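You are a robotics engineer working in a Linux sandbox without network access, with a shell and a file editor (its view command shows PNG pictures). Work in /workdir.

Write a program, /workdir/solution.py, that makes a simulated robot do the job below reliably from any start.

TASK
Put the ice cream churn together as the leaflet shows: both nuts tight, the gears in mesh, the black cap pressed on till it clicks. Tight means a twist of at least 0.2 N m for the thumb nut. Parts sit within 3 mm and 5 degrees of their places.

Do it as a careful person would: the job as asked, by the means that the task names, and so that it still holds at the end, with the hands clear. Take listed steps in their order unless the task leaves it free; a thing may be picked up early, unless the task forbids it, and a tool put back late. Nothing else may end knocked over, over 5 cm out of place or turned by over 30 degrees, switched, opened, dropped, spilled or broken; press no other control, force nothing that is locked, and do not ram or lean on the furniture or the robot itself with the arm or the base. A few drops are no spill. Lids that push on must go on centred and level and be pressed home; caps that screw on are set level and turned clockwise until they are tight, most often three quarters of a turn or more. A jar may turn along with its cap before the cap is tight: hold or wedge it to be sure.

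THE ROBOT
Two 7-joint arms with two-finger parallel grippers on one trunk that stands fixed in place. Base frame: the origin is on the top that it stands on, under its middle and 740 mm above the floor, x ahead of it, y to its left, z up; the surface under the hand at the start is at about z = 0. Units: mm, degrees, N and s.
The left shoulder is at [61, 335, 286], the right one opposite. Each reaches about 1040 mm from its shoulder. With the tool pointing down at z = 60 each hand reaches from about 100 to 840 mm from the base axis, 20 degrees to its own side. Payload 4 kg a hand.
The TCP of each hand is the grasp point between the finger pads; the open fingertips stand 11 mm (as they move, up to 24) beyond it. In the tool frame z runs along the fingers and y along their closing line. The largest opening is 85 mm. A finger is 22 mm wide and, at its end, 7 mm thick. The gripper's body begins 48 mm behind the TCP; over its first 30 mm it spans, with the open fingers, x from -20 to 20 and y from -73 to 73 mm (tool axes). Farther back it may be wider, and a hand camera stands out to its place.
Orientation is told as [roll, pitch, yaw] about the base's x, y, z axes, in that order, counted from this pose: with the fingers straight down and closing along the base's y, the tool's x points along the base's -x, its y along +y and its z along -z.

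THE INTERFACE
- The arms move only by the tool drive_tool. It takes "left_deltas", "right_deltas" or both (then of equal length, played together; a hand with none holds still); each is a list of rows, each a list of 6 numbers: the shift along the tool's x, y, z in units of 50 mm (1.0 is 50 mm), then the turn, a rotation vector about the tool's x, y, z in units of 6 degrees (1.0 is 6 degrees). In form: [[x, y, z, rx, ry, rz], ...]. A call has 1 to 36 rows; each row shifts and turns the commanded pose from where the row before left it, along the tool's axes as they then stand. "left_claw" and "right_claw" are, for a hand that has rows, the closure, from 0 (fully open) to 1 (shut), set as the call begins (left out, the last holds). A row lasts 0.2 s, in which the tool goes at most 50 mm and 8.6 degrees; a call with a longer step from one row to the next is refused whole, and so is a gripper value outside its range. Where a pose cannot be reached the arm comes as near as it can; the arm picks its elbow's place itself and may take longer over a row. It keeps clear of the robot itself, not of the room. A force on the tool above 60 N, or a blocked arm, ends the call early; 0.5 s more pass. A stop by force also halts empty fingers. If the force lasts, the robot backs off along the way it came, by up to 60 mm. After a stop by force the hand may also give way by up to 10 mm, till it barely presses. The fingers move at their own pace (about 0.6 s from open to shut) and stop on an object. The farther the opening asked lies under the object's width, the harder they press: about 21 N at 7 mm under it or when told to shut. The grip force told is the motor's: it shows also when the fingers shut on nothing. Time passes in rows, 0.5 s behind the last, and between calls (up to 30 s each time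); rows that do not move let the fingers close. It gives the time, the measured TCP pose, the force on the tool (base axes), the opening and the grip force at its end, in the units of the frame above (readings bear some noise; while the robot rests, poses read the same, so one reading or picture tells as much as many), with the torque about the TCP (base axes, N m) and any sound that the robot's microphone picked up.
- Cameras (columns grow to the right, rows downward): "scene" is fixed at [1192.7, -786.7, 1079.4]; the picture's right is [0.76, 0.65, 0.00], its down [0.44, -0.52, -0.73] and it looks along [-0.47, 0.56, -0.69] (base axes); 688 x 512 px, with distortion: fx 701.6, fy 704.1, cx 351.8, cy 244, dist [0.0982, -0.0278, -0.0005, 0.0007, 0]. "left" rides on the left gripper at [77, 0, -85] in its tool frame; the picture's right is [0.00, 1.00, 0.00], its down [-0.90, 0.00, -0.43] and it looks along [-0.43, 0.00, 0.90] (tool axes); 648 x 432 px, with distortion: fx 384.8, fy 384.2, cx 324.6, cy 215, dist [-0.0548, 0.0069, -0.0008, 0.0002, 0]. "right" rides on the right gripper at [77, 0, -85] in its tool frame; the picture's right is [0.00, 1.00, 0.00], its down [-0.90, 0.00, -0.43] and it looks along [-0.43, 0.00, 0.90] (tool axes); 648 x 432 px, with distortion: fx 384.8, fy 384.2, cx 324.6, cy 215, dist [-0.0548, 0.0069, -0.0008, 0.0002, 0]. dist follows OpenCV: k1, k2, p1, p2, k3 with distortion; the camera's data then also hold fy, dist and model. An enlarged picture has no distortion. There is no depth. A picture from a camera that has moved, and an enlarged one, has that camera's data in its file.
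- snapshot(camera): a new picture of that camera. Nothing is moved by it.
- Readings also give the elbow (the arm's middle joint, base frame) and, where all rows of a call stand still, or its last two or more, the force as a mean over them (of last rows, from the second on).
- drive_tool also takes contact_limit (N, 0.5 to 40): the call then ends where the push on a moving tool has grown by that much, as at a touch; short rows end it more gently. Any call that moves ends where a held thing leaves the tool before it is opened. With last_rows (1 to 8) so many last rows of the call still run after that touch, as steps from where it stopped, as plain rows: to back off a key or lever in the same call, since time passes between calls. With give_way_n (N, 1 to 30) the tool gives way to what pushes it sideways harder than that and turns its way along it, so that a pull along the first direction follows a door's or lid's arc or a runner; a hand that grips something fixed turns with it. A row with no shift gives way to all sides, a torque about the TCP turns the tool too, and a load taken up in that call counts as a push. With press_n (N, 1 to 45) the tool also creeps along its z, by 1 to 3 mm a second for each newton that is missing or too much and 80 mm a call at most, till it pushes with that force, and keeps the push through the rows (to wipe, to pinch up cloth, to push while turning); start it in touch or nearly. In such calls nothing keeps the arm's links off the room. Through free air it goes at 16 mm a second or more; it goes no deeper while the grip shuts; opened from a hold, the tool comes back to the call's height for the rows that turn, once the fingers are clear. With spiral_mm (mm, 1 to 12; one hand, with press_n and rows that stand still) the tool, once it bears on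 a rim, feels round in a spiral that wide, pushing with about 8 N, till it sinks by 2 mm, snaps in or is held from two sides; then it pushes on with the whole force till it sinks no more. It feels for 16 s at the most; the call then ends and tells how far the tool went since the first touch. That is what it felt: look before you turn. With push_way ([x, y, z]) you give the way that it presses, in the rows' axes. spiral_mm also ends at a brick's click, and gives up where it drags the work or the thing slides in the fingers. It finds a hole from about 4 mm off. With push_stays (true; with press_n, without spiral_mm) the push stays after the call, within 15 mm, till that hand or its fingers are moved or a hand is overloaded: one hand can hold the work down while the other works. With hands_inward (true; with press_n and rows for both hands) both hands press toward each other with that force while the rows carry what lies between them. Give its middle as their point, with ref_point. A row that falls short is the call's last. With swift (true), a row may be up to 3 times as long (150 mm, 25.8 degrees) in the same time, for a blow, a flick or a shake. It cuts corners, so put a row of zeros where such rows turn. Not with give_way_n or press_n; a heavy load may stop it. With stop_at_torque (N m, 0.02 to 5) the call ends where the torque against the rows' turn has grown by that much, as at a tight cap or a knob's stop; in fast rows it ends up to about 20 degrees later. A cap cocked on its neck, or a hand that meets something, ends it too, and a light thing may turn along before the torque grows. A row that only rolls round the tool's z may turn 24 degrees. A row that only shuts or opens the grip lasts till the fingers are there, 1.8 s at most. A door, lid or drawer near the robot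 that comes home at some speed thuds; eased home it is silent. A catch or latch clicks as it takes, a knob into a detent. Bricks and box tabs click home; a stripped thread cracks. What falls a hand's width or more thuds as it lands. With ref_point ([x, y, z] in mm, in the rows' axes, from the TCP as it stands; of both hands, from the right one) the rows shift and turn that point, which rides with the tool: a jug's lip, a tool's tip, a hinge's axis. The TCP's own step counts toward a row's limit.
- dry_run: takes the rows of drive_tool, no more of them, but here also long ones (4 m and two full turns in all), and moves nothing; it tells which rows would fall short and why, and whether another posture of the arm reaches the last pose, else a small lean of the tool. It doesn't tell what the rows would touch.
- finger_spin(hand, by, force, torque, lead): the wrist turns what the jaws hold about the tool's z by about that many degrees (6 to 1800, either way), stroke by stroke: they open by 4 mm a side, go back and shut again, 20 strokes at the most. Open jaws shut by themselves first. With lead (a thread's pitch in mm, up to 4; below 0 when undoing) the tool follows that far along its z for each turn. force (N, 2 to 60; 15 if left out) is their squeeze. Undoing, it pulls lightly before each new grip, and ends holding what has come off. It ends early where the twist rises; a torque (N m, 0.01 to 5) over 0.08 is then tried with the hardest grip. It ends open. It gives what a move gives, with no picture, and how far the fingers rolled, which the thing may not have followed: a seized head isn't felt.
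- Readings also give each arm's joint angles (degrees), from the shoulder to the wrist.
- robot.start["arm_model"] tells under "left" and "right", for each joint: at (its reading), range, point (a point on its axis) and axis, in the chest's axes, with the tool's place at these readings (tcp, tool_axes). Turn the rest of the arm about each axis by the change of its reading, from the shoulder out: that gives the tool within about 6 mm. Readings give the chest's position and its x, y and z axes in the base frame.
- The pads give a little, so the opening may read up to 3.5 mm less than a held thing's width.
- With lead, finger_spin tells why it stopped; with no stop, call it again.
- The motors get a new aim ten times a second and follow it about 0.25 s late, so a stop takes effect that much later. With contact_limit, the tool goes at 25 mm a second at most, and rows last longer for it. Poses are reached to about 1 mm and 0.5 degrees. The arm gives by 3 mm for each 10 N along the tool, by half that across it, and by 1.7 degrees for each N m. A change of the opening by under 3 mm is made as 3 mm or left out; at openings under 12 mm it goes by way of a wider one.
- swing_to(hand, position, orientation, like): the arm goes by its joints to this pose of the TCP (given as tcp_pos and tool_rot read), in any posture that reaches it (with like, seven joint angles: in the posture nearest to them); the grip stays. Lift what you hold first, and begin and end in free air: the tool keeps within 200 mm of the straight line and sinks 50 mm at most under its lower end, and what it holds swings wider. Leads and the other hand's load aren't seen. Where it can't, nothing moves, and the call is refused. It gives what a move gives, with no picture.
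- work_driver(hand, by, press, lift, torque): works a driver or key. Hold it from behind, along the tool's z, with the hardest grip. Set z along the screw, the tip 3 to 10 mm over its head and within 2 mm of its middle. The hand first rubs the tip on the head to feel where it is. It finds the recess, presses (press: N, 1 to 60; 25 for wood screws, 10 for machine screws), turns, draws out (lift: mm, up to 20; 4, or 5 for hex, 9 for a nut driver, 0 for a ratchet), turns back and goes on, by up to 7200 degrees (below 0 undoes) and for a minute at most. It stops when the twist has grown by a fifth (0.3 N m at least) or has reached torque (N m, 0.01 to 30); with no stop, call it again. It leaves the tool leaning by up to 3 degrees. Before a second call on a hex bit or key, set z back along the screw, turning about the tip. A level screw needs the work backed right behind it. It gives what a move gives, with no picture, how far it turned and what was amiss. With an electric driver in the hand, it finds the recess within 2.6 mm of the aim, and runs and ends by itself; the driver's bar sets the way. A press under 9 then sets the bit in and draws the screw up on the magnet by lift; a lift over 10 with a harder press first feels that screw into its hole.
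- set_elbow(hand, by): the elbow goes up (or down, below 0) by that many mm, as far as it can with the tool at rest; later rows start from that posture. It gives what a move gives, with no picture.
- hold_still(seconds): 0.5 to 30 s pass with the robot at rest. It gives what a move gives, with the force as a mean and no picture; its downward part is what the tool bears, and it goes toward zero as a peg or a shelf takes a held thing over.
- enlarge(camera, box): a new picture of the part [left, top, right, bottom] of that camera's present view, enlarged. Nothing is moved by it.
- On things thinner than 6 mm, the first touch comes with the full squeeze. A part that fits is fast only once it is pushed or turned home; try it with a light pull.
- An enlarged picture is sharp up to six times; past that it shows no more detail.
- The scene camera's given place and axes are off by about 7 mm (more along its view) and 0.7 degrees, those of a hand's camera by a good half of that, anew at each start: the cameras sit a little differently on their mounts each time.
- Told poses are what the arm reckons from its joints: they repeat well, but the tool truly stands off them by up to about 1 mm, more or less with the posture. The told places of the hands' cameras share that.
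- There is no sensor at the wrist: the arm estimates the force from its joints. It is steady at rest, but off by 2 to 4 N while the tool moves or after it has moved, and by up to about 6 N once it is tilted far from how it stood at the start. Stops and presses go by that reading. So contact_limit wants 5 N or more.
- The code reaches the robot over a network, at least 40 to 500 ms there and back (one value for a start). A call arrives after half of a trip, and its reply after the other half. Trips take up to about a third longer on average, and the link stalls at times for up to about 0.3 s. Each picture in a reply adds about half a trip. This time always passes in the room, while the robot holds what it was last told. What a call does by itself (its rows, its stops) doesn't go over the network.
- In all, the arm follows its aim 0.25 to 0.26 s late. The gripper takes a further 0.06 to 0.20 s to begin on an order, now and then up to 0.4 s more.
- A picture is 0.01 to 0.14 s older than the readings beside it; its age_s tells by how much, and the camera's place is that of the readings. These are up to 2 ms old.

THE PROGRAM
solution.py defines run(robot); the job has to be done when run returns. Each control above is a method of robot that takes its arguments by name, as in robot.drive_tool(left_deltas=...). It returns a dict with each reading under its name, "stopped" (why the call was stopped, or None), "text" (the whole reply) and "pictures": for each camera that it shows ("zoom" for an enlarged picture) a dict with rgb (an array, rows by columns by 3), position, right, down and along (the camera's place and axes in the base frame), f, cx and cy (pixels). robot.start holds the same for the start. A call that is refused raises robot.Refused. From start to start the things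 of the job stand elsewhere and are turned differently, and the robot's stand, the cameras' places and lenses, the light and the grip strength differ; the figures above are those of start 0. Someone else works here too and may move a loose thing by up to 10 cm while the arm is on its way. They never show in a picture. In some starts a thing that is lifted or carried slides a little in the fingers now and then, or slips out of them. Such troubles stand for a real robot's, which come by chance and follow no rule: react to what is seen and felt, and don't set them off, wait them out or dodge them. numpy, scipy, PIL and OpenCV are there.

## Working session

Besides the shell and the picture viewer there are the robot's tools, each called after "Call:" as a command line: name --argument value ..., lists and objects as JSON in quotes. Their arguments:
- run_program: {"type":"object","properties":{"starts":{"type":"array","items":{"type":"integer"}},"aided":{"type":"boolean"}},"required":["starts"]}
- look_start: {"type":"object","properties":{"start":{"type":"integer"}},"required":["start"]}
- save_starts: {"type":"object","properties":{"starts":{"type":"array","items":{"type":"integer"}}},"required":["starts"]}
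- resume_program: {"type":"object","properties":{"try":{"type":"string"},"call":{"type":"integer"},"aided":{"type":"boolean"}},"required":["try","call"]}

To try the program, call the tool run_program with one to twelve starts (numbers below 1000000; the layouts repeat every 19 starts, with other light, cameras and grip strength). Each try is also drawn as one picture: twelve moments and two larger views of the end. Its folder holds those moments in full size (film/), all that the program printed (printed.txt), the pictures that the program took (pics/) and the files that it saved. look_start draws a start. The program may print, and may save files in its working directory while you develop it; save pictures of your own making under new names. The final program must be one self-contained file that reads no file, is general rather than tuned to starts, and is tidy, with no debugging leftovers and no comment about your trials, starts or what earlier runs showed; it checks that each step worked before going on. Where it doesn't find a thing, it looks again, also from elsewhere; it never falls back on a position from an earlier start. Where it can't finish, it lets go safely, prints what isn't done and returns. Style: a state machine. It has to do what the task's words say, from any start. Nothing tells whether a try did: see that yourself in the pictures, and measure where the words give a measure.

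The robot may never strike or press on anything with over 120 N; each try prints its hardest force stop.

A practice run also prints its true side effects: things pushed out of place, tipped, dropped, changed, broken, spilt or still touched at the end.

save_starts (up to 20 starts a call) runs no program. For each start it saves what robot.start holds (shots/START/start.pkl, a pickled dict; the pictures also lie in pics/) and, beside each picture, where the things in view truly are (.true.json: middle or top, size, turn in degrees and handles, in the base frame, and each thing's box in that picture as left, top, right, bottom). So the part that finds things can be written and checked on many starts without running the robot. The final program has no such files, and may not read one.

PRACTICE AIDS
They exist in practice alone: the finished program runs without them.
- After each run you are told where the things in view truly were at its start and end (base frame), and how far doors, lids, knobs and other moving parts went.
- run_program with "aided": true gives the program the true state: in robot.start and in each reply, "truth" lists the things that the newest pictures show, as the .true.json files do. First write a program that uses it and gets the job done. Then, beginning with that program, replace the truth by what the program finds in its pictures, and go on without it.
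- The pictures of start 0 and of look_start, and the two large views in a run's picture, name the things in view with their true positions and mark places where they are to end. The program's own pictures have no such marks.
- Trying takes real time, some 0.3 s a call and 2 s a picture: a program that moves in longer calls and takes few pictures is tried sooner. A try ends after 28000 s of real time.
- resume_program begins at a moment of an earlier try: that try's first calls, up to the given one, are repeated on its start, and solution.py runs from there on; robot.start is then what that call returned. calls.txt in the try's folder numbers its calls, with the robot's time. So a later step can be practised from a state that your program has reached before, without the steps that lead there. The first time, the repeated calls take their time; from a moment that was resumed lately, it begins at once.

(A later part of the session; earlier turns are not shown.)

View /tmp/a.png

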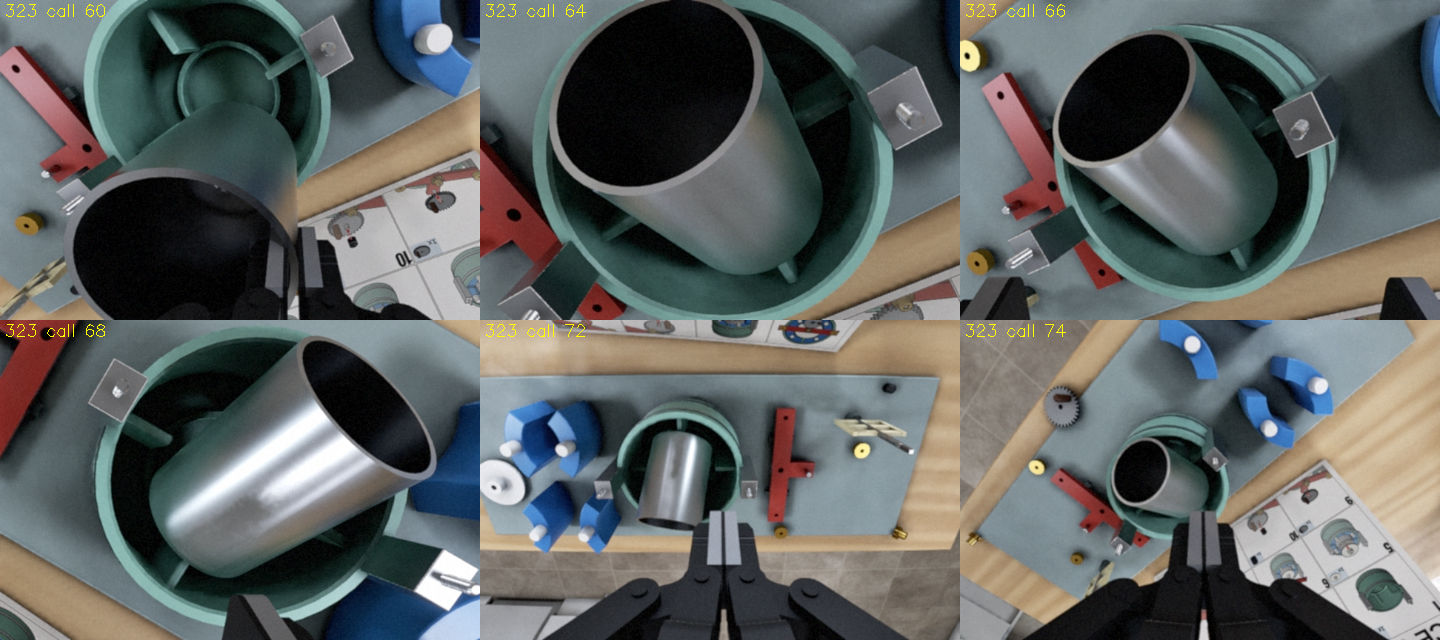

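```bash
cd /workdir/dev; sed -n 36,120p trace.py | cut -c1-220; sed -n 176,252p src/c_vision.py
```

```text
CK = {}
def snapshot_state(job, name):
    idx = lambda t: None if t is None else job.parts.index(t)
    p = job.plan
    return dict(state=name, n=SPY.n, things=[(t.frame, t.home) for t in [job.pail, job.board, job.leaflet] + job.parts], hand=job.hands.index(job.hand),
        hands=[dict(mount=h.mount, _offset_rows=h._offset_rows, calibrated=h.calibrated, width=h.width, tool=h.tool, hold=h.hold, load=idx(h.load)) for h in job.hands],
        plan=p and dict(vars(p), hand=job.hands.index(p.hand), thing=idx(p.thing)), last_seen=job.last_seen, must_look=job.must_look)
def restore_state(job, c):
    for t, (f, home) in zip([job.pail, job.board, job.leaflet] + job.parts, c['things']): t.frame, t.home = f, home
    job.hand = job.hands[c['hand']]; job.last_seen = c['last_seen']; job.must_look = c.get('must_look', c['last_seen'] is not None)
    for h, d in zip(job.hands, c['hands']):
        vars(h).update(d); h.mount = CAMERA_MOUNT @ d['correction'] if 'correction' in d else d['mount']; h.load = None if d['load'] is None else job.parts[d['load']]
    if c['plan']:
        job.plan = Plan.__new__(Plan); job.plan.hold = inverse(c['plan']['grip']); vars(job.plan).update(c['plan'], hand=job.hands[c['plan']['hand']], thing=job.parts[c['plan']['thing']])
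STATES = [n for n in 'get_ready survey choose approach grasp carry set_down align insert tighten press_home let_go snap_cap drag verify recover inspect_seat finish give_up put_back unload'.split() if hasattr(Job, n)]
DROPPED = set()
def forced_drop(job):
    p, h = job.plan, job.hand
    i = job.parts.index(p.thing)
    if i in DROPPED or not p.final or p.thing.kind.name not in DEV.get('drop', {}): return
    DROPPED.add(i)
    rnd = np.random.default_rng([i, DEV.get('seed', 0), int(abs(job.board.frame[0, 3]) * 100)])
    most, tilt, share = DEV['drop'][p.thing.kind.name]
    if rnd.random() > share: return
    rise, a, t = rnd.uniform(0, most), rnd.uniform(0, 360), rnd.uniform(0.3, 1) * tilt
    goal = pose(h.tool[:3, 3] + rise * Z, turn(heading(a), t) @ h.tool[:3, :3])
    if not np.isfinite(h.strain(goal)): goal = raised(h.tool, 1)
    log('DROP', p.thing.kind.name, 'rise %.0f tilt %.0f' % (rise, t))
    h.move([raised(h.tool, goal[2, 3] - h.tool[2, 3] + .1), goal], 20.)
    load, h.load = h.load, None
    h.set_opening(min(p.width + 15, 85)); h.drive([h.tool] * 3); h.load = load
    raise Slipped('forced drop')
def wrap_state(name):
    f = getattr(Job, name)
    def g(self):
        if name == 'get_ready' and DEV.get('resume'):
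            C = pickle.load(open(DEV['resume'] + '/ckpt.pkl', 'rb')); c = C[DEV['call']]
            restore_state(self, c); SPY.n = c['n']; log('RESUMED', c['state'])
            return getattr(self, DEV.get('state') or c['state'])
        CK[SPY.n] = snapshot_state(self, name); pickle.dump(CK, open('ckpt.pkl', 'wb'))
        p = self.plan
        log('STATE', name, *(['plan', p.hand.side, p.thing.kind.name, 'final' if p.final else 'REST', 'from', ps(p.thing.frame), 'lean %.0f' % angle_between((p.thing.frame @ p.grip)[:3, 2], -Z), 'grip', p.grip[:3, 3], 'g
        if name == 'choose' and sum(t.home for t in self.parts) >= DEV.get('stop_after', 99): return None
        if name == 'choose':
            for t in self.parts:
                if t.kind.name in DEV.get('skip', ()) and t.frame is not None and not t.home: t.home = True
            if self.setbacks > DEV.get('max_setbacks', 99):
                t = [t for t in self.parts if not t.home][0]
                if t.kind in (NUT, BLOCK, GEAR) and t.frame is not None and DEV.get('go_on'): log('DEV SKIP', t.kind.name); t.home = True; self.setbacks = self.regrasps = 0
                else: log('DEV STOP'); return None
        if self.setbacks > DEV.get('max_setbacks', 99) + 2 or SPY.t > DEV.get('max_time', 1e9): log('DEV STOP'); return None
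        if name == 'choose' and SPY.truth and p and self.setbacks:
            log('TRUTH', [(t['name'], t['centre'], t['yaw'], t['tilt']) for t in SPY.truth if NAMES.get(t['name']) is p.thing.kind])
        try:
            if name == 'carry': forced_drop(self)
            return f(self)
        except (Trouble, self.robot.Refused) as e:
            log('TROUBLE', name, e); raise
        except Exception:
            import traceback; log('CRASH', traceback.format_exc()); print('CRASH', traceback.format_exc()[-400:]); return None
    g.__name__ = name; setattr(Job, name, g)
for _n in STATES: wrap_state(_n)
def run(robot):
    global SPY
    if DEV.get('resume') and 'arm_model' not in robot.start:
        robot.start['arm_model'] = pickle.load(open('/workdir/shots/0/start.pkl', 'rb'))['arm_model']
    SPY = Spy(robot)
    Job(SPY).run()
    log('END')
def robust_step(jacobian, misses, weights, stiffness, pull):
    """A Gauss-Newton step that discounts outliers; the prior's stiffness pulls the step toward pull."""
    step = np.zeros(jacobian.shape[1])
    for _ in range(4):
        trust = weights / (1 + (misses - jacobian @ step) ** 2) ** 2
        normal = jacobian.T @ (jacobian * trust[:, None]) + stiffness
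        step = np.linalg.solve(normal, jacobian.T @ (trust * misses) + stiffness @ pull)
    return step


def fit_together(sights, frame, reaches, shift=(20, 20, 20), swivel=(20, 20, 20), prior=None, axes=np.eye(3)):
    """Refines the pose that the shapes share on the pictures' edges; sights are (shape, view) pairs.

    The reaches are search distances in mm, coarse to fine. shift (mm) and swivel (degrees) tell how far
    the pose may stray from the prior along and about the given axes."""
    prior, middle = frame if prior is None else prior, sights[0][0].middle
    both = np.kron(np.eye(2), axes)
    stiffness = both @ np.diag(1 / np.concatenate([shift, np.radians(swivel)]) ** 2) @ both.T
    for reach in reaches:
        visible = [view.edges(shape, frame) for shape, view in sights]
        for _ in range(2):
            centre = transform(frame, middle)
            rows = []
            for (shape, view), edges in zip(sights, visible):
                if len(edges[0]):
                    pixel_reach = np.clip(reach * view.focal / np.linalg.norm(centre - view.eye), 1.5, 45)
                    points, gradients, misses, weights = edge_rows(view, shape, frame, edges, pixel_reach)
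                    jacobian = np.hstack([gradients, np.cross(points - centre, gradients)])
                    scale = max(0.35 * pixel_reach, 0.6)
                    rows.append((jacobian / scale, misses / scale, weights))
            if not rows:
                return frame
            pull = np.concatenate([transform(prior, middle) - centre,
                                   np.radians(turn_vector(prior[:3, :3] @ frame[:3, :3].T))])
            frame = nudged(frame, centre, robust_step(*(np.concatenate(part) for part in zip(*rows)), stiffness, pull))
    return frame


def fit(shape, frame, views, reaches, *limits, **options):
    return fit_together([(shape, view) for view in views], frame, reaches, *limits, **options)


def agreement(shape, frame, views, tolerance=0.25):
    """The share of the shape's visible edges that the pictures confirm, and their length in mm."""
    confirmed = total = 0.0
    for view in views:
        edges = view.edges(shape, frame)
        if len(edges[0]):
            points, pixels, normals, lengths = view.trace(shape, frame, *edges)
            scale = view.focal / np.median(points[:, 2])
            allowed = max(tolerance * scale, 1.0)
            misses, clear = view.nearest_edges(pixels, normals, 1.5 * allowed)
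            confirmed += (lengths * clear * np.exp(-0.5 * (misses / allowed) ** 2)).sum() / scale
            total += lengths.sum() / scale
    return confirmed / max(total, 1e-9), confirmed


def scan(shape, frame, views, offsets, reach):
    """How well the edges match for each shift of the pose, and their length; reach (mm) is the miss tolerated."""
    scores, total = np.zeros(len(offsets)), 1e-9
    for view in views:
        edges = view.edges(shape, frame, 260)
        if len(edges[0]) < 8:
            continue
        points, _, normals, lengths = view.trace(shape, frame, *edges)
        scale = view.focal / points[:, 2].mean()
        bins = np.round(np.arctan2(normals[:, 1], normals[:, 0]) * 8 / np.pi).astype(np.int32) % 8
        maps = view.edge_maps(int(min((2, 3, 4, 6, 9, 13, 19), key=lambda n: abs(n - reach * scale))))
        x, y, z = points.T.astype(np.float32)[:, None] + (offsets @ view.frame[:3, :3]).T.astype(np.float32)[..., None]
        z = np.float32(view.focal) / np.maximum(z, 1)
        columns, rows = (np.clip(flat * z + np.float32(centre + 0.5), 0, int(size) - 1).astype(np.int32)
                         for flat, centre, size in zip((x, y), view.centre, view.size))
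        scores += maps[bins, rows, columns].astype(np.float32) @ (lengths / scale).astype(np.float32)
        total += lengths.sum() / scale
    return scores / total, total
```

```bash
cd /workdir; ls; cmp solution.py dev/final_023.py && echo same; wc -l solution.py dev/src/*.py; ls runs | tail -30
```

```text
__pycache__
dev
dev.json
pics
runs
shots
solution.py
start0
same
  2288 solution.py
   238 dev/src/a_geometry.py
   322 dev/src/b_parts.py
   259 dev/src/c_vision.py
   175 dev/src/d_finder.py
   211 dev/src/e_hand.py
   346 dev/src/f_room.py
   737 dev/src/g_job.py
  4576 total
022_start227
022_start228
022_start229
022_start230
022_start231
023_start300
023_start301
023_start302
023_start303
023_start304
023_start305
023_start306
023_start307
023_start308
023_start309
023_start310
023_start311
024_start306
025_start312
025_start313
025_start314
025_start315
025_start316
025_start317
025_start318
025_start319
025_start320
025_start321
025_start322
025_start323
```

```bash
cd /workdir/dev; sed -n 1,380p src/g_job.py
```

```text
# ---------------------------------------------------------------- the job

LOOKOUT = 380.0
MOST_SETBACKS = 10
NUT_TORQUE, NUT_PITCH = 0.33, 1.0
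FIND_ORDER = [BLOCK, BRIDGE, CANISTER, PADDLE, LID, CRANK, NUT, GEAR, CAP]

# A thing to measure: the point and span to look at, and how far off it may be in place, in turn and in spin.
Guide = collections.namedtuple("Guide", "thing point span shift swivel spins")


def levelled(frame):
    return pose(frame[:3, 3], turn_onto(frame[:3, 2], Z) @ frame[:3, :3])


def untried(places, tried, apart):
    return [new for new in places if all(np.linalg.norm(new - old) > apart for old in tried)]


class Job:
    """The state machine: each state is a method that returns the next state, or None at the end."""

    def __init__(self, robot):
        self.robot = robot
        self.hands = [Hand(robot, side) for side in ("left", "right")]
        self.hand = self.hands[0]  # the one at work; the other waits at the side
        self.pail, self.board, self.leaflet = Thing(PAIL), Thing(BOARD), Thing(LEAFLET)
        self.stand = Thing(STAND, np.eye(4))
        self.parts = [Thing(kind) for kind in LEAFLET_ORDER]
        self.plan = None
        self.must_look, self.last_seen = True, None  # whether a survey is due, and where a lost thing was
        self.setbacks = self.regrasps = 0  # since a part last went home

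    def run(self):
        state = self.get_ready
        while state:
            try:
                state = state()
            except (Trouble, self.robot.Refused) as trouble:
                print(f"{state.__name__}: {trouble}")
                self.setbacks += 1
                if isinstance(trouble, Blocked) and self.plan:
                    self.plan.shun()
                if self.setbacks > MOST_SETBACKS + 3:
                    break
                state = self.mind_slip() if isinstance(trouble, Slipped) else self.recover
                if self.setbacks > MOST_SETBACKS:
                    state = self.give_up
        undone = [part.kind.name for part in self.parts if not part.home]
        print("Not done: " + ", ".join(undone) if undone else "The churn is put together.")

    # ---- what is known

    def known(self, *but):
        things = [self.stand, self.pail, self.board, self.leaflet, *self.parts]
        return [thing for thing in things if thing.frame is not None and thing not in (*but, self.hand.load)]

    def room(self, *but):
        return Room(self.known(*but), self.board.frame)

    def part(self, kind):
        return next(part for part in self.parts if part.kind is kind)

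    def staged(self, views, *but):
        """Tells the views what may stand in their way, other than the given things."""
        things = [(thing.shape, thing.frame) for thing in self.known(self.board, *but)]
        for view in views:
            load = [(self.hand.load.shape, view.tool @ self.hand.hold)] if self.hand.load not in (None, *but) else []
            view.blockers = [view.fingers, *load, *things]
        return views

    def lose(self, thing):
        self.must_look, self.last_seen = True, thing.middle()
        thing.frame, thing.home = None, False

    def note_home(self, part):
        """Notes that a part is in. The lid sets the paddle upright."""
        if part.kind is LID:
            paddle = self.part(PADDLE)
            paddle.frame = upright((*part.frame[:2, 3], paddle.frame[2, 3]), yaw_of(paddle.frame))
        part.home, self.setbacks, self.regrasps = True, 0, 0
        for hand in self.hands:
            hand.shunned.clear()

    def place_pail(self, frame):
        """Notes a new pose of the pail; what is home in it goes along."""
        for part in self.parts:
            if part.home:
                part.frame = frame @ inverse(self.pail.frame) @ part.frame
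        self.pail.frame = frame

    def seats(self, part):
        """The free poses in which a part would be home."""
        kind, axis = part.kind, self.pail.frame
        if kind is BLOCK:
            seats = [spun(axis, yaw) @ pose((62, 0, 0)) for yaw in range(45, 360, 90)]
        elif kind is BRIDGE:
            seats = [axis]
        elif kind is NUT:
            seats = [axis @ upright((x, 0, 0), yaw) for x in (STUD_X, -STUD_X) for yaw in ROUND]
        elif kind is GEAR:
            paddle = self.part(PADDLE).frame
            seats = [upright(transform(paddle, (0, 0, PADDLE_LENGTH)), yaw_of(paddle) + yaw) for yaw in range(0, 360, 90)]
        elif kind in (CRANK, CAP):
            pin = transform(self.part(BRIDGE).frame, (0, PIN_Y, 10))
            gear = self.part(GEAR).frame
            line = np.degrees(np.arctan2(*(pin - gear[:3, 3])[1::-1]))
            in_mesh = line + 186 - wrap(yaw_of(gear) - line, 30) * 12 / 30
            seats = [upright(pin, in_mesh + yaw) for yaw in range(0, 360, 12)]
        elif kind is CANISTER:
            seats = [spun(axis, yaw) for yaw in ROUND]
        else:
            seats = [upright(self.part(CANISTER).frame[:3, 3], yaw) for yaw in ROUND]
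        taken = [other.frame for other in self.known(part) if other.kind is kind]
        seats = [raised(seat, axis[2, 3] + kind.seat - seat[2, 3]) for seat in seats
                 if all(level_gap(seat, other) > 25 for other in taken)]
        return np.array([seat for seat in seats if level_gap(seat, part.frame) < 12] or seats).reshape(-1, 4, 4)

    def nearest_seat(self, part, frame):
        return min(self.seats(part), key=lambda seat: gap(seat, frame) + 0.3 * twist_between(seat, frame))

    # ---- moving about

    def way_to(self, tool, opening=None):
        hand = self.hand
        return self.room().route(hand, hand.tool, tool, max(opening or 0, hand.width), hand.cargo())

    def go(self, tool, opening=None):
        hand, path = self.hand, self.way_to(tool, opening)
        if path is None:
            raise Blocked(f"no clear way for the {hand.side} arm")
        hand.move(path, 30.0 if hand.load else 46.0, opening)
        hand.raise_elbow()

    def park(self):
        self.go(tool_at((400, self.hand.sign * 560, LOOKOUT), np.array([0, 0, 0, -self.hand.sign * 90])))

    def use(self, hand):
        if hand is not self.hand:
            self.park()
            self.hand = hand
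        if hand.is_wound():
            self.park()
            hand.unwind()

    def calibrate(self):
        """Calibrates the working hand's camera if it isn't yet, over another background if need be."""
        hand = self.hand
        for attempt in range(4):
            if hand.calibrated:
                return
            if attempt:
                self.go(shifted(hand.tool, (0, -hand.sign * 70, 0)))
            hand.calibrated = hand.calibrate() > 0.6 - 0.1 * attempt

    def wide_view(self, coverage, near):
        for _ in range(6):
            hand, tool = coverage.best_view(self.hands, self.hand, self.board.frame, near)
            self.use(hand)
            if self.way_to(tool):
                break
        self.go(tool)
        self.calibrate()
        if hand.width > 3:
            hand.set_opening(0)
        view = self.staged([hand.look()])[0]
        coverage.note(view)
        return view

    def close_views(self, place, radius, *but):
        """Two enlarged pictures of a place from different sides."""
        self.use(min(self.hands, key=lambda hand: np.linalg.norm(hand.shoulder - place) + 150 * (hand is not self.hand)))
        self.calibrate()
        views = []
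        for _ in range(2):
            ways = [place - view.eye for view in views]
            for tool in itertools.islice(self.room(*but).viewpoints(self.hand, place, radius, ways), 5):
                if self.way_to(tool, FULL_OPENING):
                    self.go(tool, FULL_OPENING)
                    views.append(self.hand.look(place, 2 * radius + 45))
                    break
        return self.staged(views, *but)

    # ---- finding

    def sight(self, kind, place, views, spread, ways):
        """The best sighting of a loose part near a place: on the board, on something flat or on the table."""
        return recognise(kind, place, views, spread, ways, (BOARD_TOP, 21), self.board.frame)

    def find_pail(self, views):
        """Finds the pail and, the first time, the board. Small changes are left to the close looks to tell."""
        filling = [part for part in self.parts if part.home]
        known = [self.pail] if self.pail.frame is not None else []
        places = seeds(PAIL.spot, self.staged(views, self.pail, *filling), None, 2) + [pail.middle() for pail in known]
        frames = [recognise(PAIL, place, views, 45, PAIL.usual, (BOARD_TOP,)).frame for place in places]
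        sightings = []
        for frame in frames + [pail.frame for pail in known]:
            frame = upright((*frame[:2, 3], BOARD_TOP), yaw_of(frame))
            for view in self.staged(views, self.pail, *filling):
                view.blockers += [(part.shape, frame @ inverse(self.pail.frame) @ part.frame) for part in filling]
            sightings.append(track(PAIL, frame, views, (3, 3, 0.1), (0.1, 0.1, 2), 6, (0, -4, 4)))
        if not sightings or likeliest(sightings).match < 0.4:
            return
        frame = levelled(likeliest(sightings).frame)
        if self.leaflet.frame is None:
            self.board.frame = self.pail.frame = find_board(frame, self.staged(views, self.pail))
        frame = spun(frame, 180) if abs(wrap(yaw_of(frame) - yaw_of(self.pail.frame))) > 90 else frame
        if gap(frame, self.pail.frame) > 6 or twist_between(frame, self.pail.frame) > 6:
            self.follow_board(frame @ inverse(self.pail.frame), views)
            self.place_pail(frame)

    def follow_board(self, motion, views):
        """If the board has moved as the pail has, notes that, and that the loose parts on it have gone along."""
        before = self.board.frame
        stayed, moved = (agreement(BOARD.shape, frame, views, 2.0)[0] for frame in (before, motion @ before))
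        if moved > stayed + 0.1:
            riders = [part for part in self.parts if part.frame is not None and not part.home and not off_board(before, part.middle())]
            for thing in (self.board, *riders):
                thing.frame = motion @ thing.frame

    def place_leaflet(self, views, coverage):
        """Looks behind the board from one place after another till the leaflet's place is sure."""
        for _ in range(4):
            views.append(self.wide_view(coverage, transform(self.board.frame, (0, 260, 0))))
            views[-1].balance(self.board.frame)
            sighting = find_leaflet(self.board.frame, views)
            if sighting.match > 0.55 and sighting.length > 1600:
                break
        self.leaflet.frame = sighting.frame

    def find_large(self, kind, views, tried):
        """Looks for one more large part, standing or fallen, at places not tried yet. Tells whether it found a missing one."""
        for spot, ways, spread in ((kind.spot, kind.usual, 0.25), (kind.fallen_spot, kind.unusual, 0.35)):
            places = seeds(spot, self.staged(views), self.board.frame, 4)
            if ways is PADDLE.usual:
                places.insert(0, transform(self.board.frame, (*PADDLE_HOLDER, 70)))
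            for place in untried(places, tried[spot], 25)[:3]:
                sighting = self.sight(kind, place, self.staged(views), spread * kind.shape.radius + 16, ways)
                part = sighting.match > 0.36 and sighting.length > 3 * kind.shape.radius and self.adopt(sighting)
                plain = sighting.match > 0.46 and len(views) > 5 and ways is kind.usual
                if part and (plain or self.look_closely(part)):
                    return True
                if part:
                    part.frame = None
                    tried[spot].append(place)
        return False

    def find_small(self, kind, views, tried):
        """Looks closely at spots of a small part's colour that aren't tried yet. Tells whether it found a missing part."""
        places = seeds(kind.spot, self.staged(views), self.board.frame, 3)
        for place in untried(places, tried[kind.spot], 15)[:2]:
            tried[kind.spot].append(place)
            close = self.close_views(place, kind.shape.radius + 8)
            if close:
                alike = [other for other in FIND_ORDER if other.spot == kind.spot]
                sighting = likeliest(self.sight(other, place, close, 0.3 * kind.shape.radius + 7, other.usual) for other in alike)
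                if sighting.match < 0.38 and kind.unusual:
                    sighting = self.sight(kind, place, close, 20, kind.unusual)
                if sighting.match > 0.38 and self.adopt(sighting):
                    return True
        return False

    def adopt(self, sighting):
        """Gives a sighting to a part whose place is unknown, unless it shows a known part again. Returns that part."""
        middle = transform(sighting.frame, sighting.kind.shape.middle)
        same = [part for part in self.parts if part.kind is sighting.kind]
        if any(part.frame is not None and np.linalg.norm(part.middle() - middle) < 14 for part in same):
            return None
        part = next((part for part in same if part.frame is None), None)
        if part:
            part.frame = sighting.frame
        return part

    def check_neighbours(self):
        """Looks whether the loose parts below the hand still lie where they did."""
        view = self.staged([self.hand.look()])[0]
        view.balance(self.board.frame)
        near = [part for part in self.parts if part.frame is not None and not part.home and level_gap(part.frame, view.tool) < 220]
        moved = [part for part in near if is_gone(part, self.staged([view], part)[0])]
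        for part in moved:
            self.lose(part)
        if moved:
            raise Trouble(f"the {moved[0].kind.name} has been moved")

    def look_closely(self, part):
        """Measures a part whose pose is roughly known from two sides. Tells whether it is there."""
        close = self.close_views(part.middle(), part.shape.radius + 10, part)
        for spread, ways in ((14, [part.frame[:3, :3], *part.kind.usual]), (36, part.kind.unusual)):
            sighting = self.sight(part.kind, part.middle(), close, spread, ways) if close and ways else None
            if (sighting and sighting.match > 0.38 and sighting.length > 2 * part.shape.radius
                    and self.room(part).bears(part.shape, sighting.frame)):
                part.frame = sighting.frame
                return True
        return False

    # ---- states: finding and planning

    def get_ready(self):
        for self.hand in self.hands[::-1]:
            self.hand.move([raised(self.hand.tool, max(LOOKOUT - self.hand.tool[2, 3], 1))])
            if self.hand.is_wound():
                self.hand.unwind()
        self.hand = self.hands[1]
        self.use(self.hands[0])
        return self.survey

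    def survey(self):
        """Looks over the table from one place after another until every part is found or, after many looks, the next one.
        A part that was felt to go home and lies nowhere else is then taken to be there."""
        coverage, views, tried = Coverage(), [], collections.defaultdict(list)
        first_time = self.leaflet.frame is None
        for count in range(1, 15):
            views.append(self.wide_view(coverage, self.last_seen))
            if self.pail.frame is None or count == (5 if first_time else 2):
                self.find_pail(views)
            if self.pail.frame is None or count < (5 if first_time else 2):
                continue
            for view in self.staged(views):
                view.balance(self.board.frame)
            if self.leaflet.frame is None:
                self.place_leaflet(views, coverage)
            for kind in FIND_ORDER:
                found = True
                while found and any(part.kind is kind and part.frame is None for part in self.parts):
                    found = (self.find_large if kind.shape.radius > SMALL else self.find_small)(kind, views, tried)
            for part in self.parts:
                if count >= 9 and part.frame is None and part.felt_at is not None:
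                    part.frame = part.felt_at
                    self.note_home(part)
            waiting = [part for part in self.parts if not part.home]
            if all(part.frame is not None for part in (waiting if count < 9 else waiting[:1])):
                self.must_look, self.last_seen = False, None
                return self.choose
        self.setbacks += 3
        raise Trouble("not every part could be found")

    def taker(self, hand, seats):
        """The hand that is to put a part in after this hand has set it down."""
        tools = np.array([tool_at(seat[:3, 3] + 70 * Z, np.array([0, 0, 0, yaw])) for seat in seats for yaw in (0, 120, 240)])
        return min(self.hands, key=lambda other: other.strain(tools).min() - 0.5 * (other is hand))

    def best_plan(self, due):
        """Straight to the seat if a hand can do that well, else by way of the board."""
        best, least = None, 12.0 + 4 * self.regrasps
        pairs = sorted(itertools.product(self.hands, due), key=lambda pair: np.linalg.norm(pair[0].shoulder - pair[1].middle()))
        for final in (True, False)[:1 + (self.regrasps < 7)]:
            for hand, part in pairs:
                change, seats = 1.5 * (hand is not self.hand), self.seats(part)
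                found = self.room(part).plan(hand, part, seats, least - change, None if final else self.taker(hand, seats))
                if found:
                    least, best = found[0] + change - 0.7, found[1]
            if best:
                return best
            least = np.inf
        return None

    def passable(self, plan):
        """Whether there is a way to the part, and one for the part from there to its goal."""
        hand, tool = plan.hand, plan.origin @ plan.grip
        cargo = transform(plan.hold, plan.thing.shape.sparse)
        return (self.room().route(hand, hand.tool, backed(tool, STAND_OFF), max(plan.opening, hand.width))
                and self.room(plan.thing).route(hand, raised(tool, plan.lift()), plan.hover() @ plan.grip, plan.width, cargo))

    def choose(self):
        """Plans the leaflet's next step."""
        waiting = [part for part in self.parts if not part.home]
        if not waiting:
            return self.finish
        due = [part for part in waiting if part.kind is waiting[0].kind and part.frame is not None]
        if self.must_look or not due:
            return self.survey
        for _ in range(8):
            self.plan = self.best_plan(due)
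            if self.plan is None:
                break
            if self.passable(self.plan):
                return self.approach
            self.plan.shun()
```

```bash
cd /workdir/dev; sed -n 380,740p src/g_job.py
```

```text
            self.plan.shun()
        return self.drag

    def drag(self):
        """Draws a part that no hand can take a little way into the open, to find it anew there."""
        part = next(part for part in self.parts if not part.home and part.frame is not None)
        room = self.room(part)
        strokes = [(*stroke, hand) for hand in self.hands for stroke in room.drags(hand, part)]
        for _, first, last, hand in sorted(strokes, key=lambda stroke: -stroke[0])[:6]:
            self.use(hand)
            if self.way_to(raised(first, STAND_OFF)):
                self.go(raised(first, STAND_OFF))
                hand.set_opening(0)
                if hand.feel_to(raised(first, -12), via=raised(first, 15)):
                    hand.follow([shifted(hand.tool, last[:3, 3] - first[:3, 3])], 4.0, **hand.pushing(-Z, 10.0))
                break
        self.lose(part)
        raise Trouble(f"no hand could take the {part.kind.name} as it lay")

    # ---- states: taking a part

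    def approach(self):
        plan, part = self.plan, self.plan.thing
        self.use(plan.hand)
        self.calibrate()
        hand, before = self.hand, backed(part.frame @ plan.grip, STAND_OFF)
        path = self.way_to(before, plan.opening)
        if path is None:
            raise Blocked(f"no clear way to the {part.kind.name}")
        high = max([0] + [index for index, tool in enumerate(path) if tool[2, 3] > max(before[2, 3], TALLEST_LOOSE + 25)])
        hand.move(path[:high + 1], 46.0, plan.opening)
        hand.raise_elbow()
        if self.setbacks < MOST_SETBACKS / 2:
            self.check_neighbours()
        hand.move([*path[high + 1:], before], 30.0)
        view = hand.look(part.middle(), 2 * part.shape.radius + 30)
        sighting = track(part.kind, part.frame, self.staged([view], part), (2, 2, 0.5), (1, 1, 2), 8)
        if sighting.match < 0.35:
            self.lose(part)
            raise Trouble(f"the {part.kind.name} isn't where it was")
        moved, part.frame, plan.origin = gap(part.frame, sighting.frame), sighting.frame, sighting.frame
        if moved > 6:
            self.back_off()
            if not self.look_closely(part):
                self.lose(part)
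            raise Trouble(f"the {part.kind.name} lies {moved:.0f} mm from where it was seen")
        return self.grasp

    def grasp(self):
        plan, hand, part = self.plan, self.hand, self.plan.thing
        tool = part.frame @ plan.grip
        if hand.feel_to(tool, via=backed(tool, STAND_OFF - 15)) and gap(hand.tool, tool) > 2.5:
            plan.shun()
            self.lose(part)
            raise Trouble(f"the fingers met something on the way to the {part.kind.name}")
        hand.set_opening(0)
        if not max(plan.width - 5, 0.6) < hand.width < plan.width + 3:
            hand.set_opening(plan.opening)
            self.lose(part)
            raise Trouble(f"the fingers didn't close on the {part.kind.name} as they should")
        hand.load, hand.hold = part, inverse(plan.grip) if gap(hand.tool, tool) < 0.5 else inverse(hand.tool) @ part.frame
        hand.sounds.clear()
        part.felt_at = None
        if part.kind is NUT and plan.final and level_gap(part.frame, plan.goal) < 3:
            return self.tighten
        hand.move([raised(hand.tool, plan.lift())], 12.0)
        return self.carry

    def measure_hold(self):
        hand = self.hand
        kind = hand.load.kind
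        view = hand.look(transform(hand.tool @ hand.hold, kind.shape.middle), 2 * kind.shape.radius + 24)
        sighting = track_held(kind, hand.hold, self.staged([view], hand.load)[0])
        if sighting.match > 0.3:
            hand.hold = inverse(view.tool) @ sighting.frame
        return sighting.match > 0.3

    def choose_rest(self):
        """Chooses where to set down a part that has swung round between the pads."""
        plan, hand, room, grip = self.plan, self.hand, self.room(), inverse(self.hand.hold)
        spots = room.free_spots([hand], plan.thing.shape.radius)
        goals, costs = room.rests(hand, plan.thing, grip, plan.width, spots)
        found = room.best_goal(hand, plan.thing.kind, grip, plan.width, goals, costs, final=False)
        if found:
            plan.goal, plan.final, plan.hold = found[1], False, hand.hold

    def carry(self):
        plan, hand = self.plan, self.hand
        self.measure_hold()
        if plan.thing.kind.has_toppled(plan.origin) and twist_between(hand.hold, plan.hold) > 12:
            self.choose_rest()
        self.go(plan.hover() @ inverse(hand.hold))
        return self.align if plan.final else self.set_down

    def set_down(self):
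        """Sets the part down, to take it anew."""
        plan, hand, part = self.plan, self.hand, self.plan.thing
        self.measure_hold()
        tool = plan.goal @ inverse(hand.hold)
        hand.feel_to(raised(tool, -2), via=raised(tool, 15))
        self.release()
        self.regrasps += 1
        if not self.look_closely(part):
            self.lose(part)
        return self.choose

    def release(self):
        """Lets go of the part and draws the hand back."""
        hand, part = self.hand, self.hand.load
        part.frame, hand.load = hand.tool @ hand.hold, None
        hand.set_opening(min(self.plan.width + 9, FULL_OPENING))
        hand.move([backed(hand.tool, 32)], 15.0)

    # ---- states: putting a part in

    def guides(self, kind):
        """What to measure before a part goes in."""
        pail = Guide(self.pail, (0, 0, 100), 230, (3, 3, 0.5), (0.1, 0.1, 1.5), (0, -3, 3))
        canister = Guide(self.part(CANISTER), (0, 0, 115), 130, (2, 2, 1), (0.2, 0.2, 0.1), (0,))
        leaning = Guide(self.part(PADDLE), (0, 0, PADDLE_LENGTH - 15), 60, (3, 3, 0.5), (2, 2, 5), (0,))
        paddle = Guide(self.part(PADDLE), (0, 0, PADDLE_LENGTH - 8), 36, (1.5, 1.5, 0.5), (0.2, 0.2, 8), (0, 15, -15, 30, -30, 45))
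        bridge = Guide(self.part(BRIDGE), (0, 15, 10), 200, (2, 2, 1), (0.2, 0.2, 1.5), (0,))
        gear = Guide(self.part(GEAR), (0, 0, 10), 50, (1.5, 1.5, 0.7), (0.5, 0.5, 5), (0, 10, -10))
        return {CANISTER: [pail], BLOCK: [pail], PADDLE: [canister], LID: [canister, leaning], BRIDGE: [pail, paddle],
                NUT: [pail], GEAR: [paddle], CRANK: [bridge, gear], CAP: [bridge]}[kind]

    def outlooks(self, guides):
        """Two poses of the tool near the present one from which the camera sees the guides past the load."""
        hand, tools = self.hand, self.room().nearby(self.hand)
        lengths = np.zeros((len(tools), len(guides)))
        for (row, tool), (column, guide) in itertools.product(enumerate(tools), enumerate(guides)):
            camera, thing = hand.camera(tool), guide.thing
            camera.blockers = [(finger_shape(round(hand.width)), tool), (hand.load.shape, tool @ hand.hold),
                               *((other.shape, other.frame) for other in self.known(self.board, thing))]
            index = thing.shape.contour(transform(inverse(thing.frame), camera.eye))
            index = index[np.linalg.norm(thing.shape.points[index] - guide.point, axis=1) < guide.span / 2]
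            points = transform(thing.frame, thing.shape.points[index[::1 + len(index) // 120]])
            seen = camera.inside(camera.project(points), 8) & ~camera.blocked(points, [(thing.shape, thing.frame)])
            lengths[row, column] = seen.mean() / np.linalg.norm(points.mean(0) - camera.eye)
        scores = (lengths / (lengths.max(0) + 1e-9)).min(1) - np.array([gap(tool, hand.tool) for tool in tools]) / 350
        first = tools[scores.argmax()]
        return tools[np.argmax(scores + [min(level_gap(tool, first), 50) / 50 for tool in tools])], first

    def align(self):
        """Measures the held part and what takes it with one camera, so that the camera's errors cancel."""
        plan, hand, kind = self.plan, self.hand, self.plan.thing.kind
        above, guides = hand.tool, self.guides(kind)
        views = [[] for _ in guides]
        for tool in self.outlooks(guides):
            hand.move([above, tool], 20.0)
            for guide, seen in zip(guides, views):
                seen.append(hand.look(transform(guide.thing.frame, guide.point), guide.span))
        hand.move([above], 20.0)
        if not self.measure_hold():
            raise Trouble(f"the {kind.name} can't be made out in the fingers")
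        for (thing, _, _, shift, swivel, spins), seen in zip(guides, views):
            sighting = track(thing.kind, thing.frame, self.staged(seen, thing), shift, swivel, 7, spins)
            if sighting.match < 0.3:
                self.must_look, self.last_seen = True, self.pail.middle()
                raise Trouble(f"the {thing.kind.name} isn't where it was")
            if thing is self.pail:
                self.place_pail(levelled(sighting.frame))
            else:
                thing.frame = sighting.frame
        plan.goal = self.nearest_seat(plan.thing, plan.goal)
        cramped = self.room().hand_gap(hand, plan.goal @ inverse(hand.hold), hand.width + 3) < 0.3
        askew = kind is NUT and (np.linalg.norm(hand.hold[:2, 3]) > 2.5 or angle_between(hand.hold[:3, 2], -Z) > 4)
        if cramped or askew:
            raise Trouble(f"the {kind.name} can't be put in as it is held")
        return self.insert

    def height_left(self):
        return (self.hand.tool @ self.hand.hold)[2, 3] - self.plan.goal[2, 3]

    def thread_on_paddle(self):
        """Brings the held part's hole over the top of the paddle's shaft, which may lean, and a little way down it."""
        hand, top = self.hand, transform(self.part(PADDLE).frame, (0, 0, PADDLE_LENGTH))
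        tool = pose(top, self.plan.goal[:3, :3]) @ inverse(hand.hold)
        hand.move([raised(tool, 8)], 8.0)
        if hand.feel_to(raised(tool, -14 if hand.load.kind is LID else -6)):
            hand.press(-Z, 5.0, 3.0)

    def has_slid(self):
        """Measures the hold anew and tells whether the part has moved in the fingers.
        A block down in its slot shows too little to tell its tilt, so only the shift of its knob counts."""
        hand, before = self.hand, self.hand.hold
        sunk = hand.load.kind is BLOCK and self.height_left() < 50
        self.measure_hold()
        if sunk:
            hand.hold = shifted(before, (hand.hold - before)[:3] @ (0, 0, BLOCK.body + 12, 1))
        if gap(hand.hold, before) < 1.5 and twist_between(hand.hold, before) < 2:
            hand.hold = before
        return hand.hold is not before

    def insert(self):
        """Lowers the part onto its seat; where it catches, it feels round for the way, then tries it turned a little."""
        plan, hand, kind = self.plan, self.hand, self.plan.thing.kind
        if kind in (LID, BRIDGE):
            self.thread_on_paddle()
            height = max(self.height_left() - 4, 0)
        else:
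            height = kind.entry - kind.seat + 6
            hand.move([raised(plan.goal, height) @ inverse(hand.hold)], 8.0)
        for twist in (0, 1, -1, 2, -2)[:5 if kind.wiggle else 2]:
            seated = spun(plan.goal, twist * kind.wiggle) @ inverse(hand.hold)
            hand.feel_to(raised(seated, -2), via=raised(seated, height))
            if self.height_left() > kind.slack and (twist or not self.has_slid()):
                hand.press(-Z, min(kind.push, 10), 3.0)
            if self.height_left() < kind.slack:
                break
            hand.move([raised(hand.tool, 3)], 5.0)
            height = self.height_left()
        else:
            raise Trouble(f"the {kind.name} stays {self.height_left():.0f} mm above its seat")
        if level_gap(hand.tool @ hand.hold, plan.goal) > 4.5 or (kind is NUT and self.height_left() < 3):
            raise Trouble(f"the {kind.name} has gone down beside its seat")
        return {NUT: self.tighten, LID: self.press_home, CAP: self.press_home}.get(kind, self.let_go)

    def press_home(self):
        self.hand.press(-Z, self.plan.thing.kind.push)
        return self.let_go

    def tighten(self):
        """Spins the nut down its stud till the twist rises. After every two turns the hand is centred on it anew."""
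        plan, hand = self.plan, self.hand
        height, hand.load = self.height_left(), None
        for _ in range(7):
            plan.thing.frame = raised(plan.goal, height)
            stopped = hand.call("finger_spin", hand=hand.side, by=720, force=15, torque=NUT_TORQUE, lead=NUT_PITCH)["stopped"]
            if stopped:
                break
            height = max(height - 2 * NUT_PITCH, 0)
            hand.move([tool_at(plan.goal[:3, 3] + (height + hand.hold[2, 3]) * Z, attitude(hand.tool) * (0, 0, 0, 1))], 5.0)
        if "torque asked for" not in str(stopped):
            raise Trouble(f"the thumb nut doesn't get tight: {stopped}")
        plan.thing.felt_at = plan.goal
        hand.move([backed(hand.tool, 32)], 15.0)
        return self.verify

    def let_go(self):
        part = self.plan.thing
        self.release()
        if part.kind is CAP:
            return self.verify if self.hand.has_clicked() else self.snap_cap
        part.felt_at = self.plan.goal
        return self.verify

    def snap_cap(self):
        """Presses the cap down with the shut fingertips till it clicks."""
        hand, cap, clear = self.hand, self.plan.thing, self.hand.tool
        hand.set_opening(0)
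        hand.move([pose(transform(cap.frame, (0, 0, 22)) + fingertip(0) * Z, clear[:3, :3])], 8.0)
        hand.press(-Z, 38.0)
        hand.move([clear], 8.0)
        cap.frame = self.plan.goal
        return self.verify

    def sight_on_seat(self, views):
        """The part just put in, as it sits on its seat or, if that fits plainly better, a little over it."""
        kind, seat = self.plan.thing.kind, upright(self.plan.goal[:3, 3], yaw_of(self.plan.thing.frame))
        sightings = [track(kind, seat @ pose(rise * Z, rotation), views, (1, 1, 1.5), (0.3, 0.3, 4))
                     for rise in (0, 3, 6) for rotation in kind.play]
        best = likeliest(sightings)
        return likeliest([other for other in sightings if self.is_seated(other) and other.match > best.match - 0.03] or [best])

    def is_seated(self, sighting):
        kind, frame, seat = sighting.kind, sighting.frame, self.plan.goal
        return (sighting.match > kind.plain and gap(frame, seat) < 3 and tilt_of(frame) < 5
                and (kind is not BRIDGE or twist_between(frame, seat) < 2.5))

    def verify(self):
        """Looks at the part just put in, and from two other sides if it doesn't seem home. The cap has to have clicked."""
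        hand, part = self.hand, self.plan.thing
        opening = min(2 * part.shape.radius + 20, FULL_OPENING)
        if self.room().hand_gap(hand, hand.tool, opening) > 5:
            hand.set_opening(opening)
        sighting = self.sight_on_seat(self.staged([hand.look(part.middle(), 2 * part.shape.radius + 30)], part))
        if not self.is_seated(sighting):
            close = self.close_views(part.middle(), part.shape.radius + 10, part)
            sighting = self.sight_on_seat(close) if close else sighting
            if close and sighting.match < part.kind.plain:
                sighting = recognise(part.kind, part.middle(), close, 14, part.kind.usual, self.plan.goal[2, 3] + np.arange(0, 25, 6))
        part.frame = sighting.frame
        if not (hand.has_clicked() if part.kind is CAP else self.is_seated(sighting)):
            if sighting.match < part.kind.plain:
                self.lose(part)
            else:
                part.felt_at = None
            raise Trouble(f"the {part.kind.name} isn't home")
        self.note_home(part)
        return self.choose

    # ---- states: setbacks and endings

    def mind_slip(self):
        """Notes that the part has left the fingers. If it was over its seat, it may have fallen into place."""
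        hand, part = self.hand, self.hand.load
        part.frame, hand.load = hand.tool @ hand.hold, None
        if self.plan.final and level_gap(part.frame, self.plan.goal) < 10:
            part.frame = self.plan.goal
            return self.inspect_seat
        self.lose(part)
        return self.recover

    def inspect_seat(self):
        self.back_off()
        return self.verify

    def back_off(self):
        """Takes the hand out of wherever it has got stuck."""
        hand = self.hand
        if not hand.load:
            hand.move([backed(hand.tool, STAND_OFF if hand.tool[2, 3] < 240 else 1)], 10.0)
        elif level_gap(hand.tool @ hand.hold, self.plan.goal) < 15:
            hand.move([raised(hand.tool, max((self.plan.hover() - hand.tool @ hand.hold)[2, 3], 1))], 10.0)

    def recover(self):
        """With empty fingers it plans anew. With a part it tries once more, then puts the part back."""
        self.back_off()
        if not self.hand.load:
            return self.choose
        self.plan.failures += 1
        if self.plan.failures > 3:
            return self.unload
        stuck = self.must_look or self.plan.failures > 1
        return self.put_back if stuck and level_gap(self.plan.origin, self.pail.frame) > 100 else self.carry

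    def put_back(self):
        """Takes the held part back to where it lay."""
        self.plan.shun()
        self.plan.goal, self.plan.final = self.plan.origin, False
        return self.carry

    def unload(self):
        """Lowers the held part, as it hangs, till it touches: over an open place if there is a way to one."""
        hand, part = self.hand, self.hand.load
        for spot in self.room().free_spots([hand], part.shape.radius):
            with contextlib.suppress(Blocked):
                self.go(shifted(hand.tool, (spot - transform(hand.tool @ hand.hold, part.shape.middle)) * (1, 1, 0)))
                break
        hand.feel_to(raised(hand.tool, -transform(hand.tool, hand.cargo())[:, 2].min() - 5))
        self.release()
        self.lose(part)
        return self.choose

    def give_up(self):
        """Sets down what is held and takes the hand clear."""
        self.back_off()
        if self.hand.load:
            self.unload()
        return self.finish

    def finish(self):
        self.park()


def run(robot):
    Job(robot).run()
```

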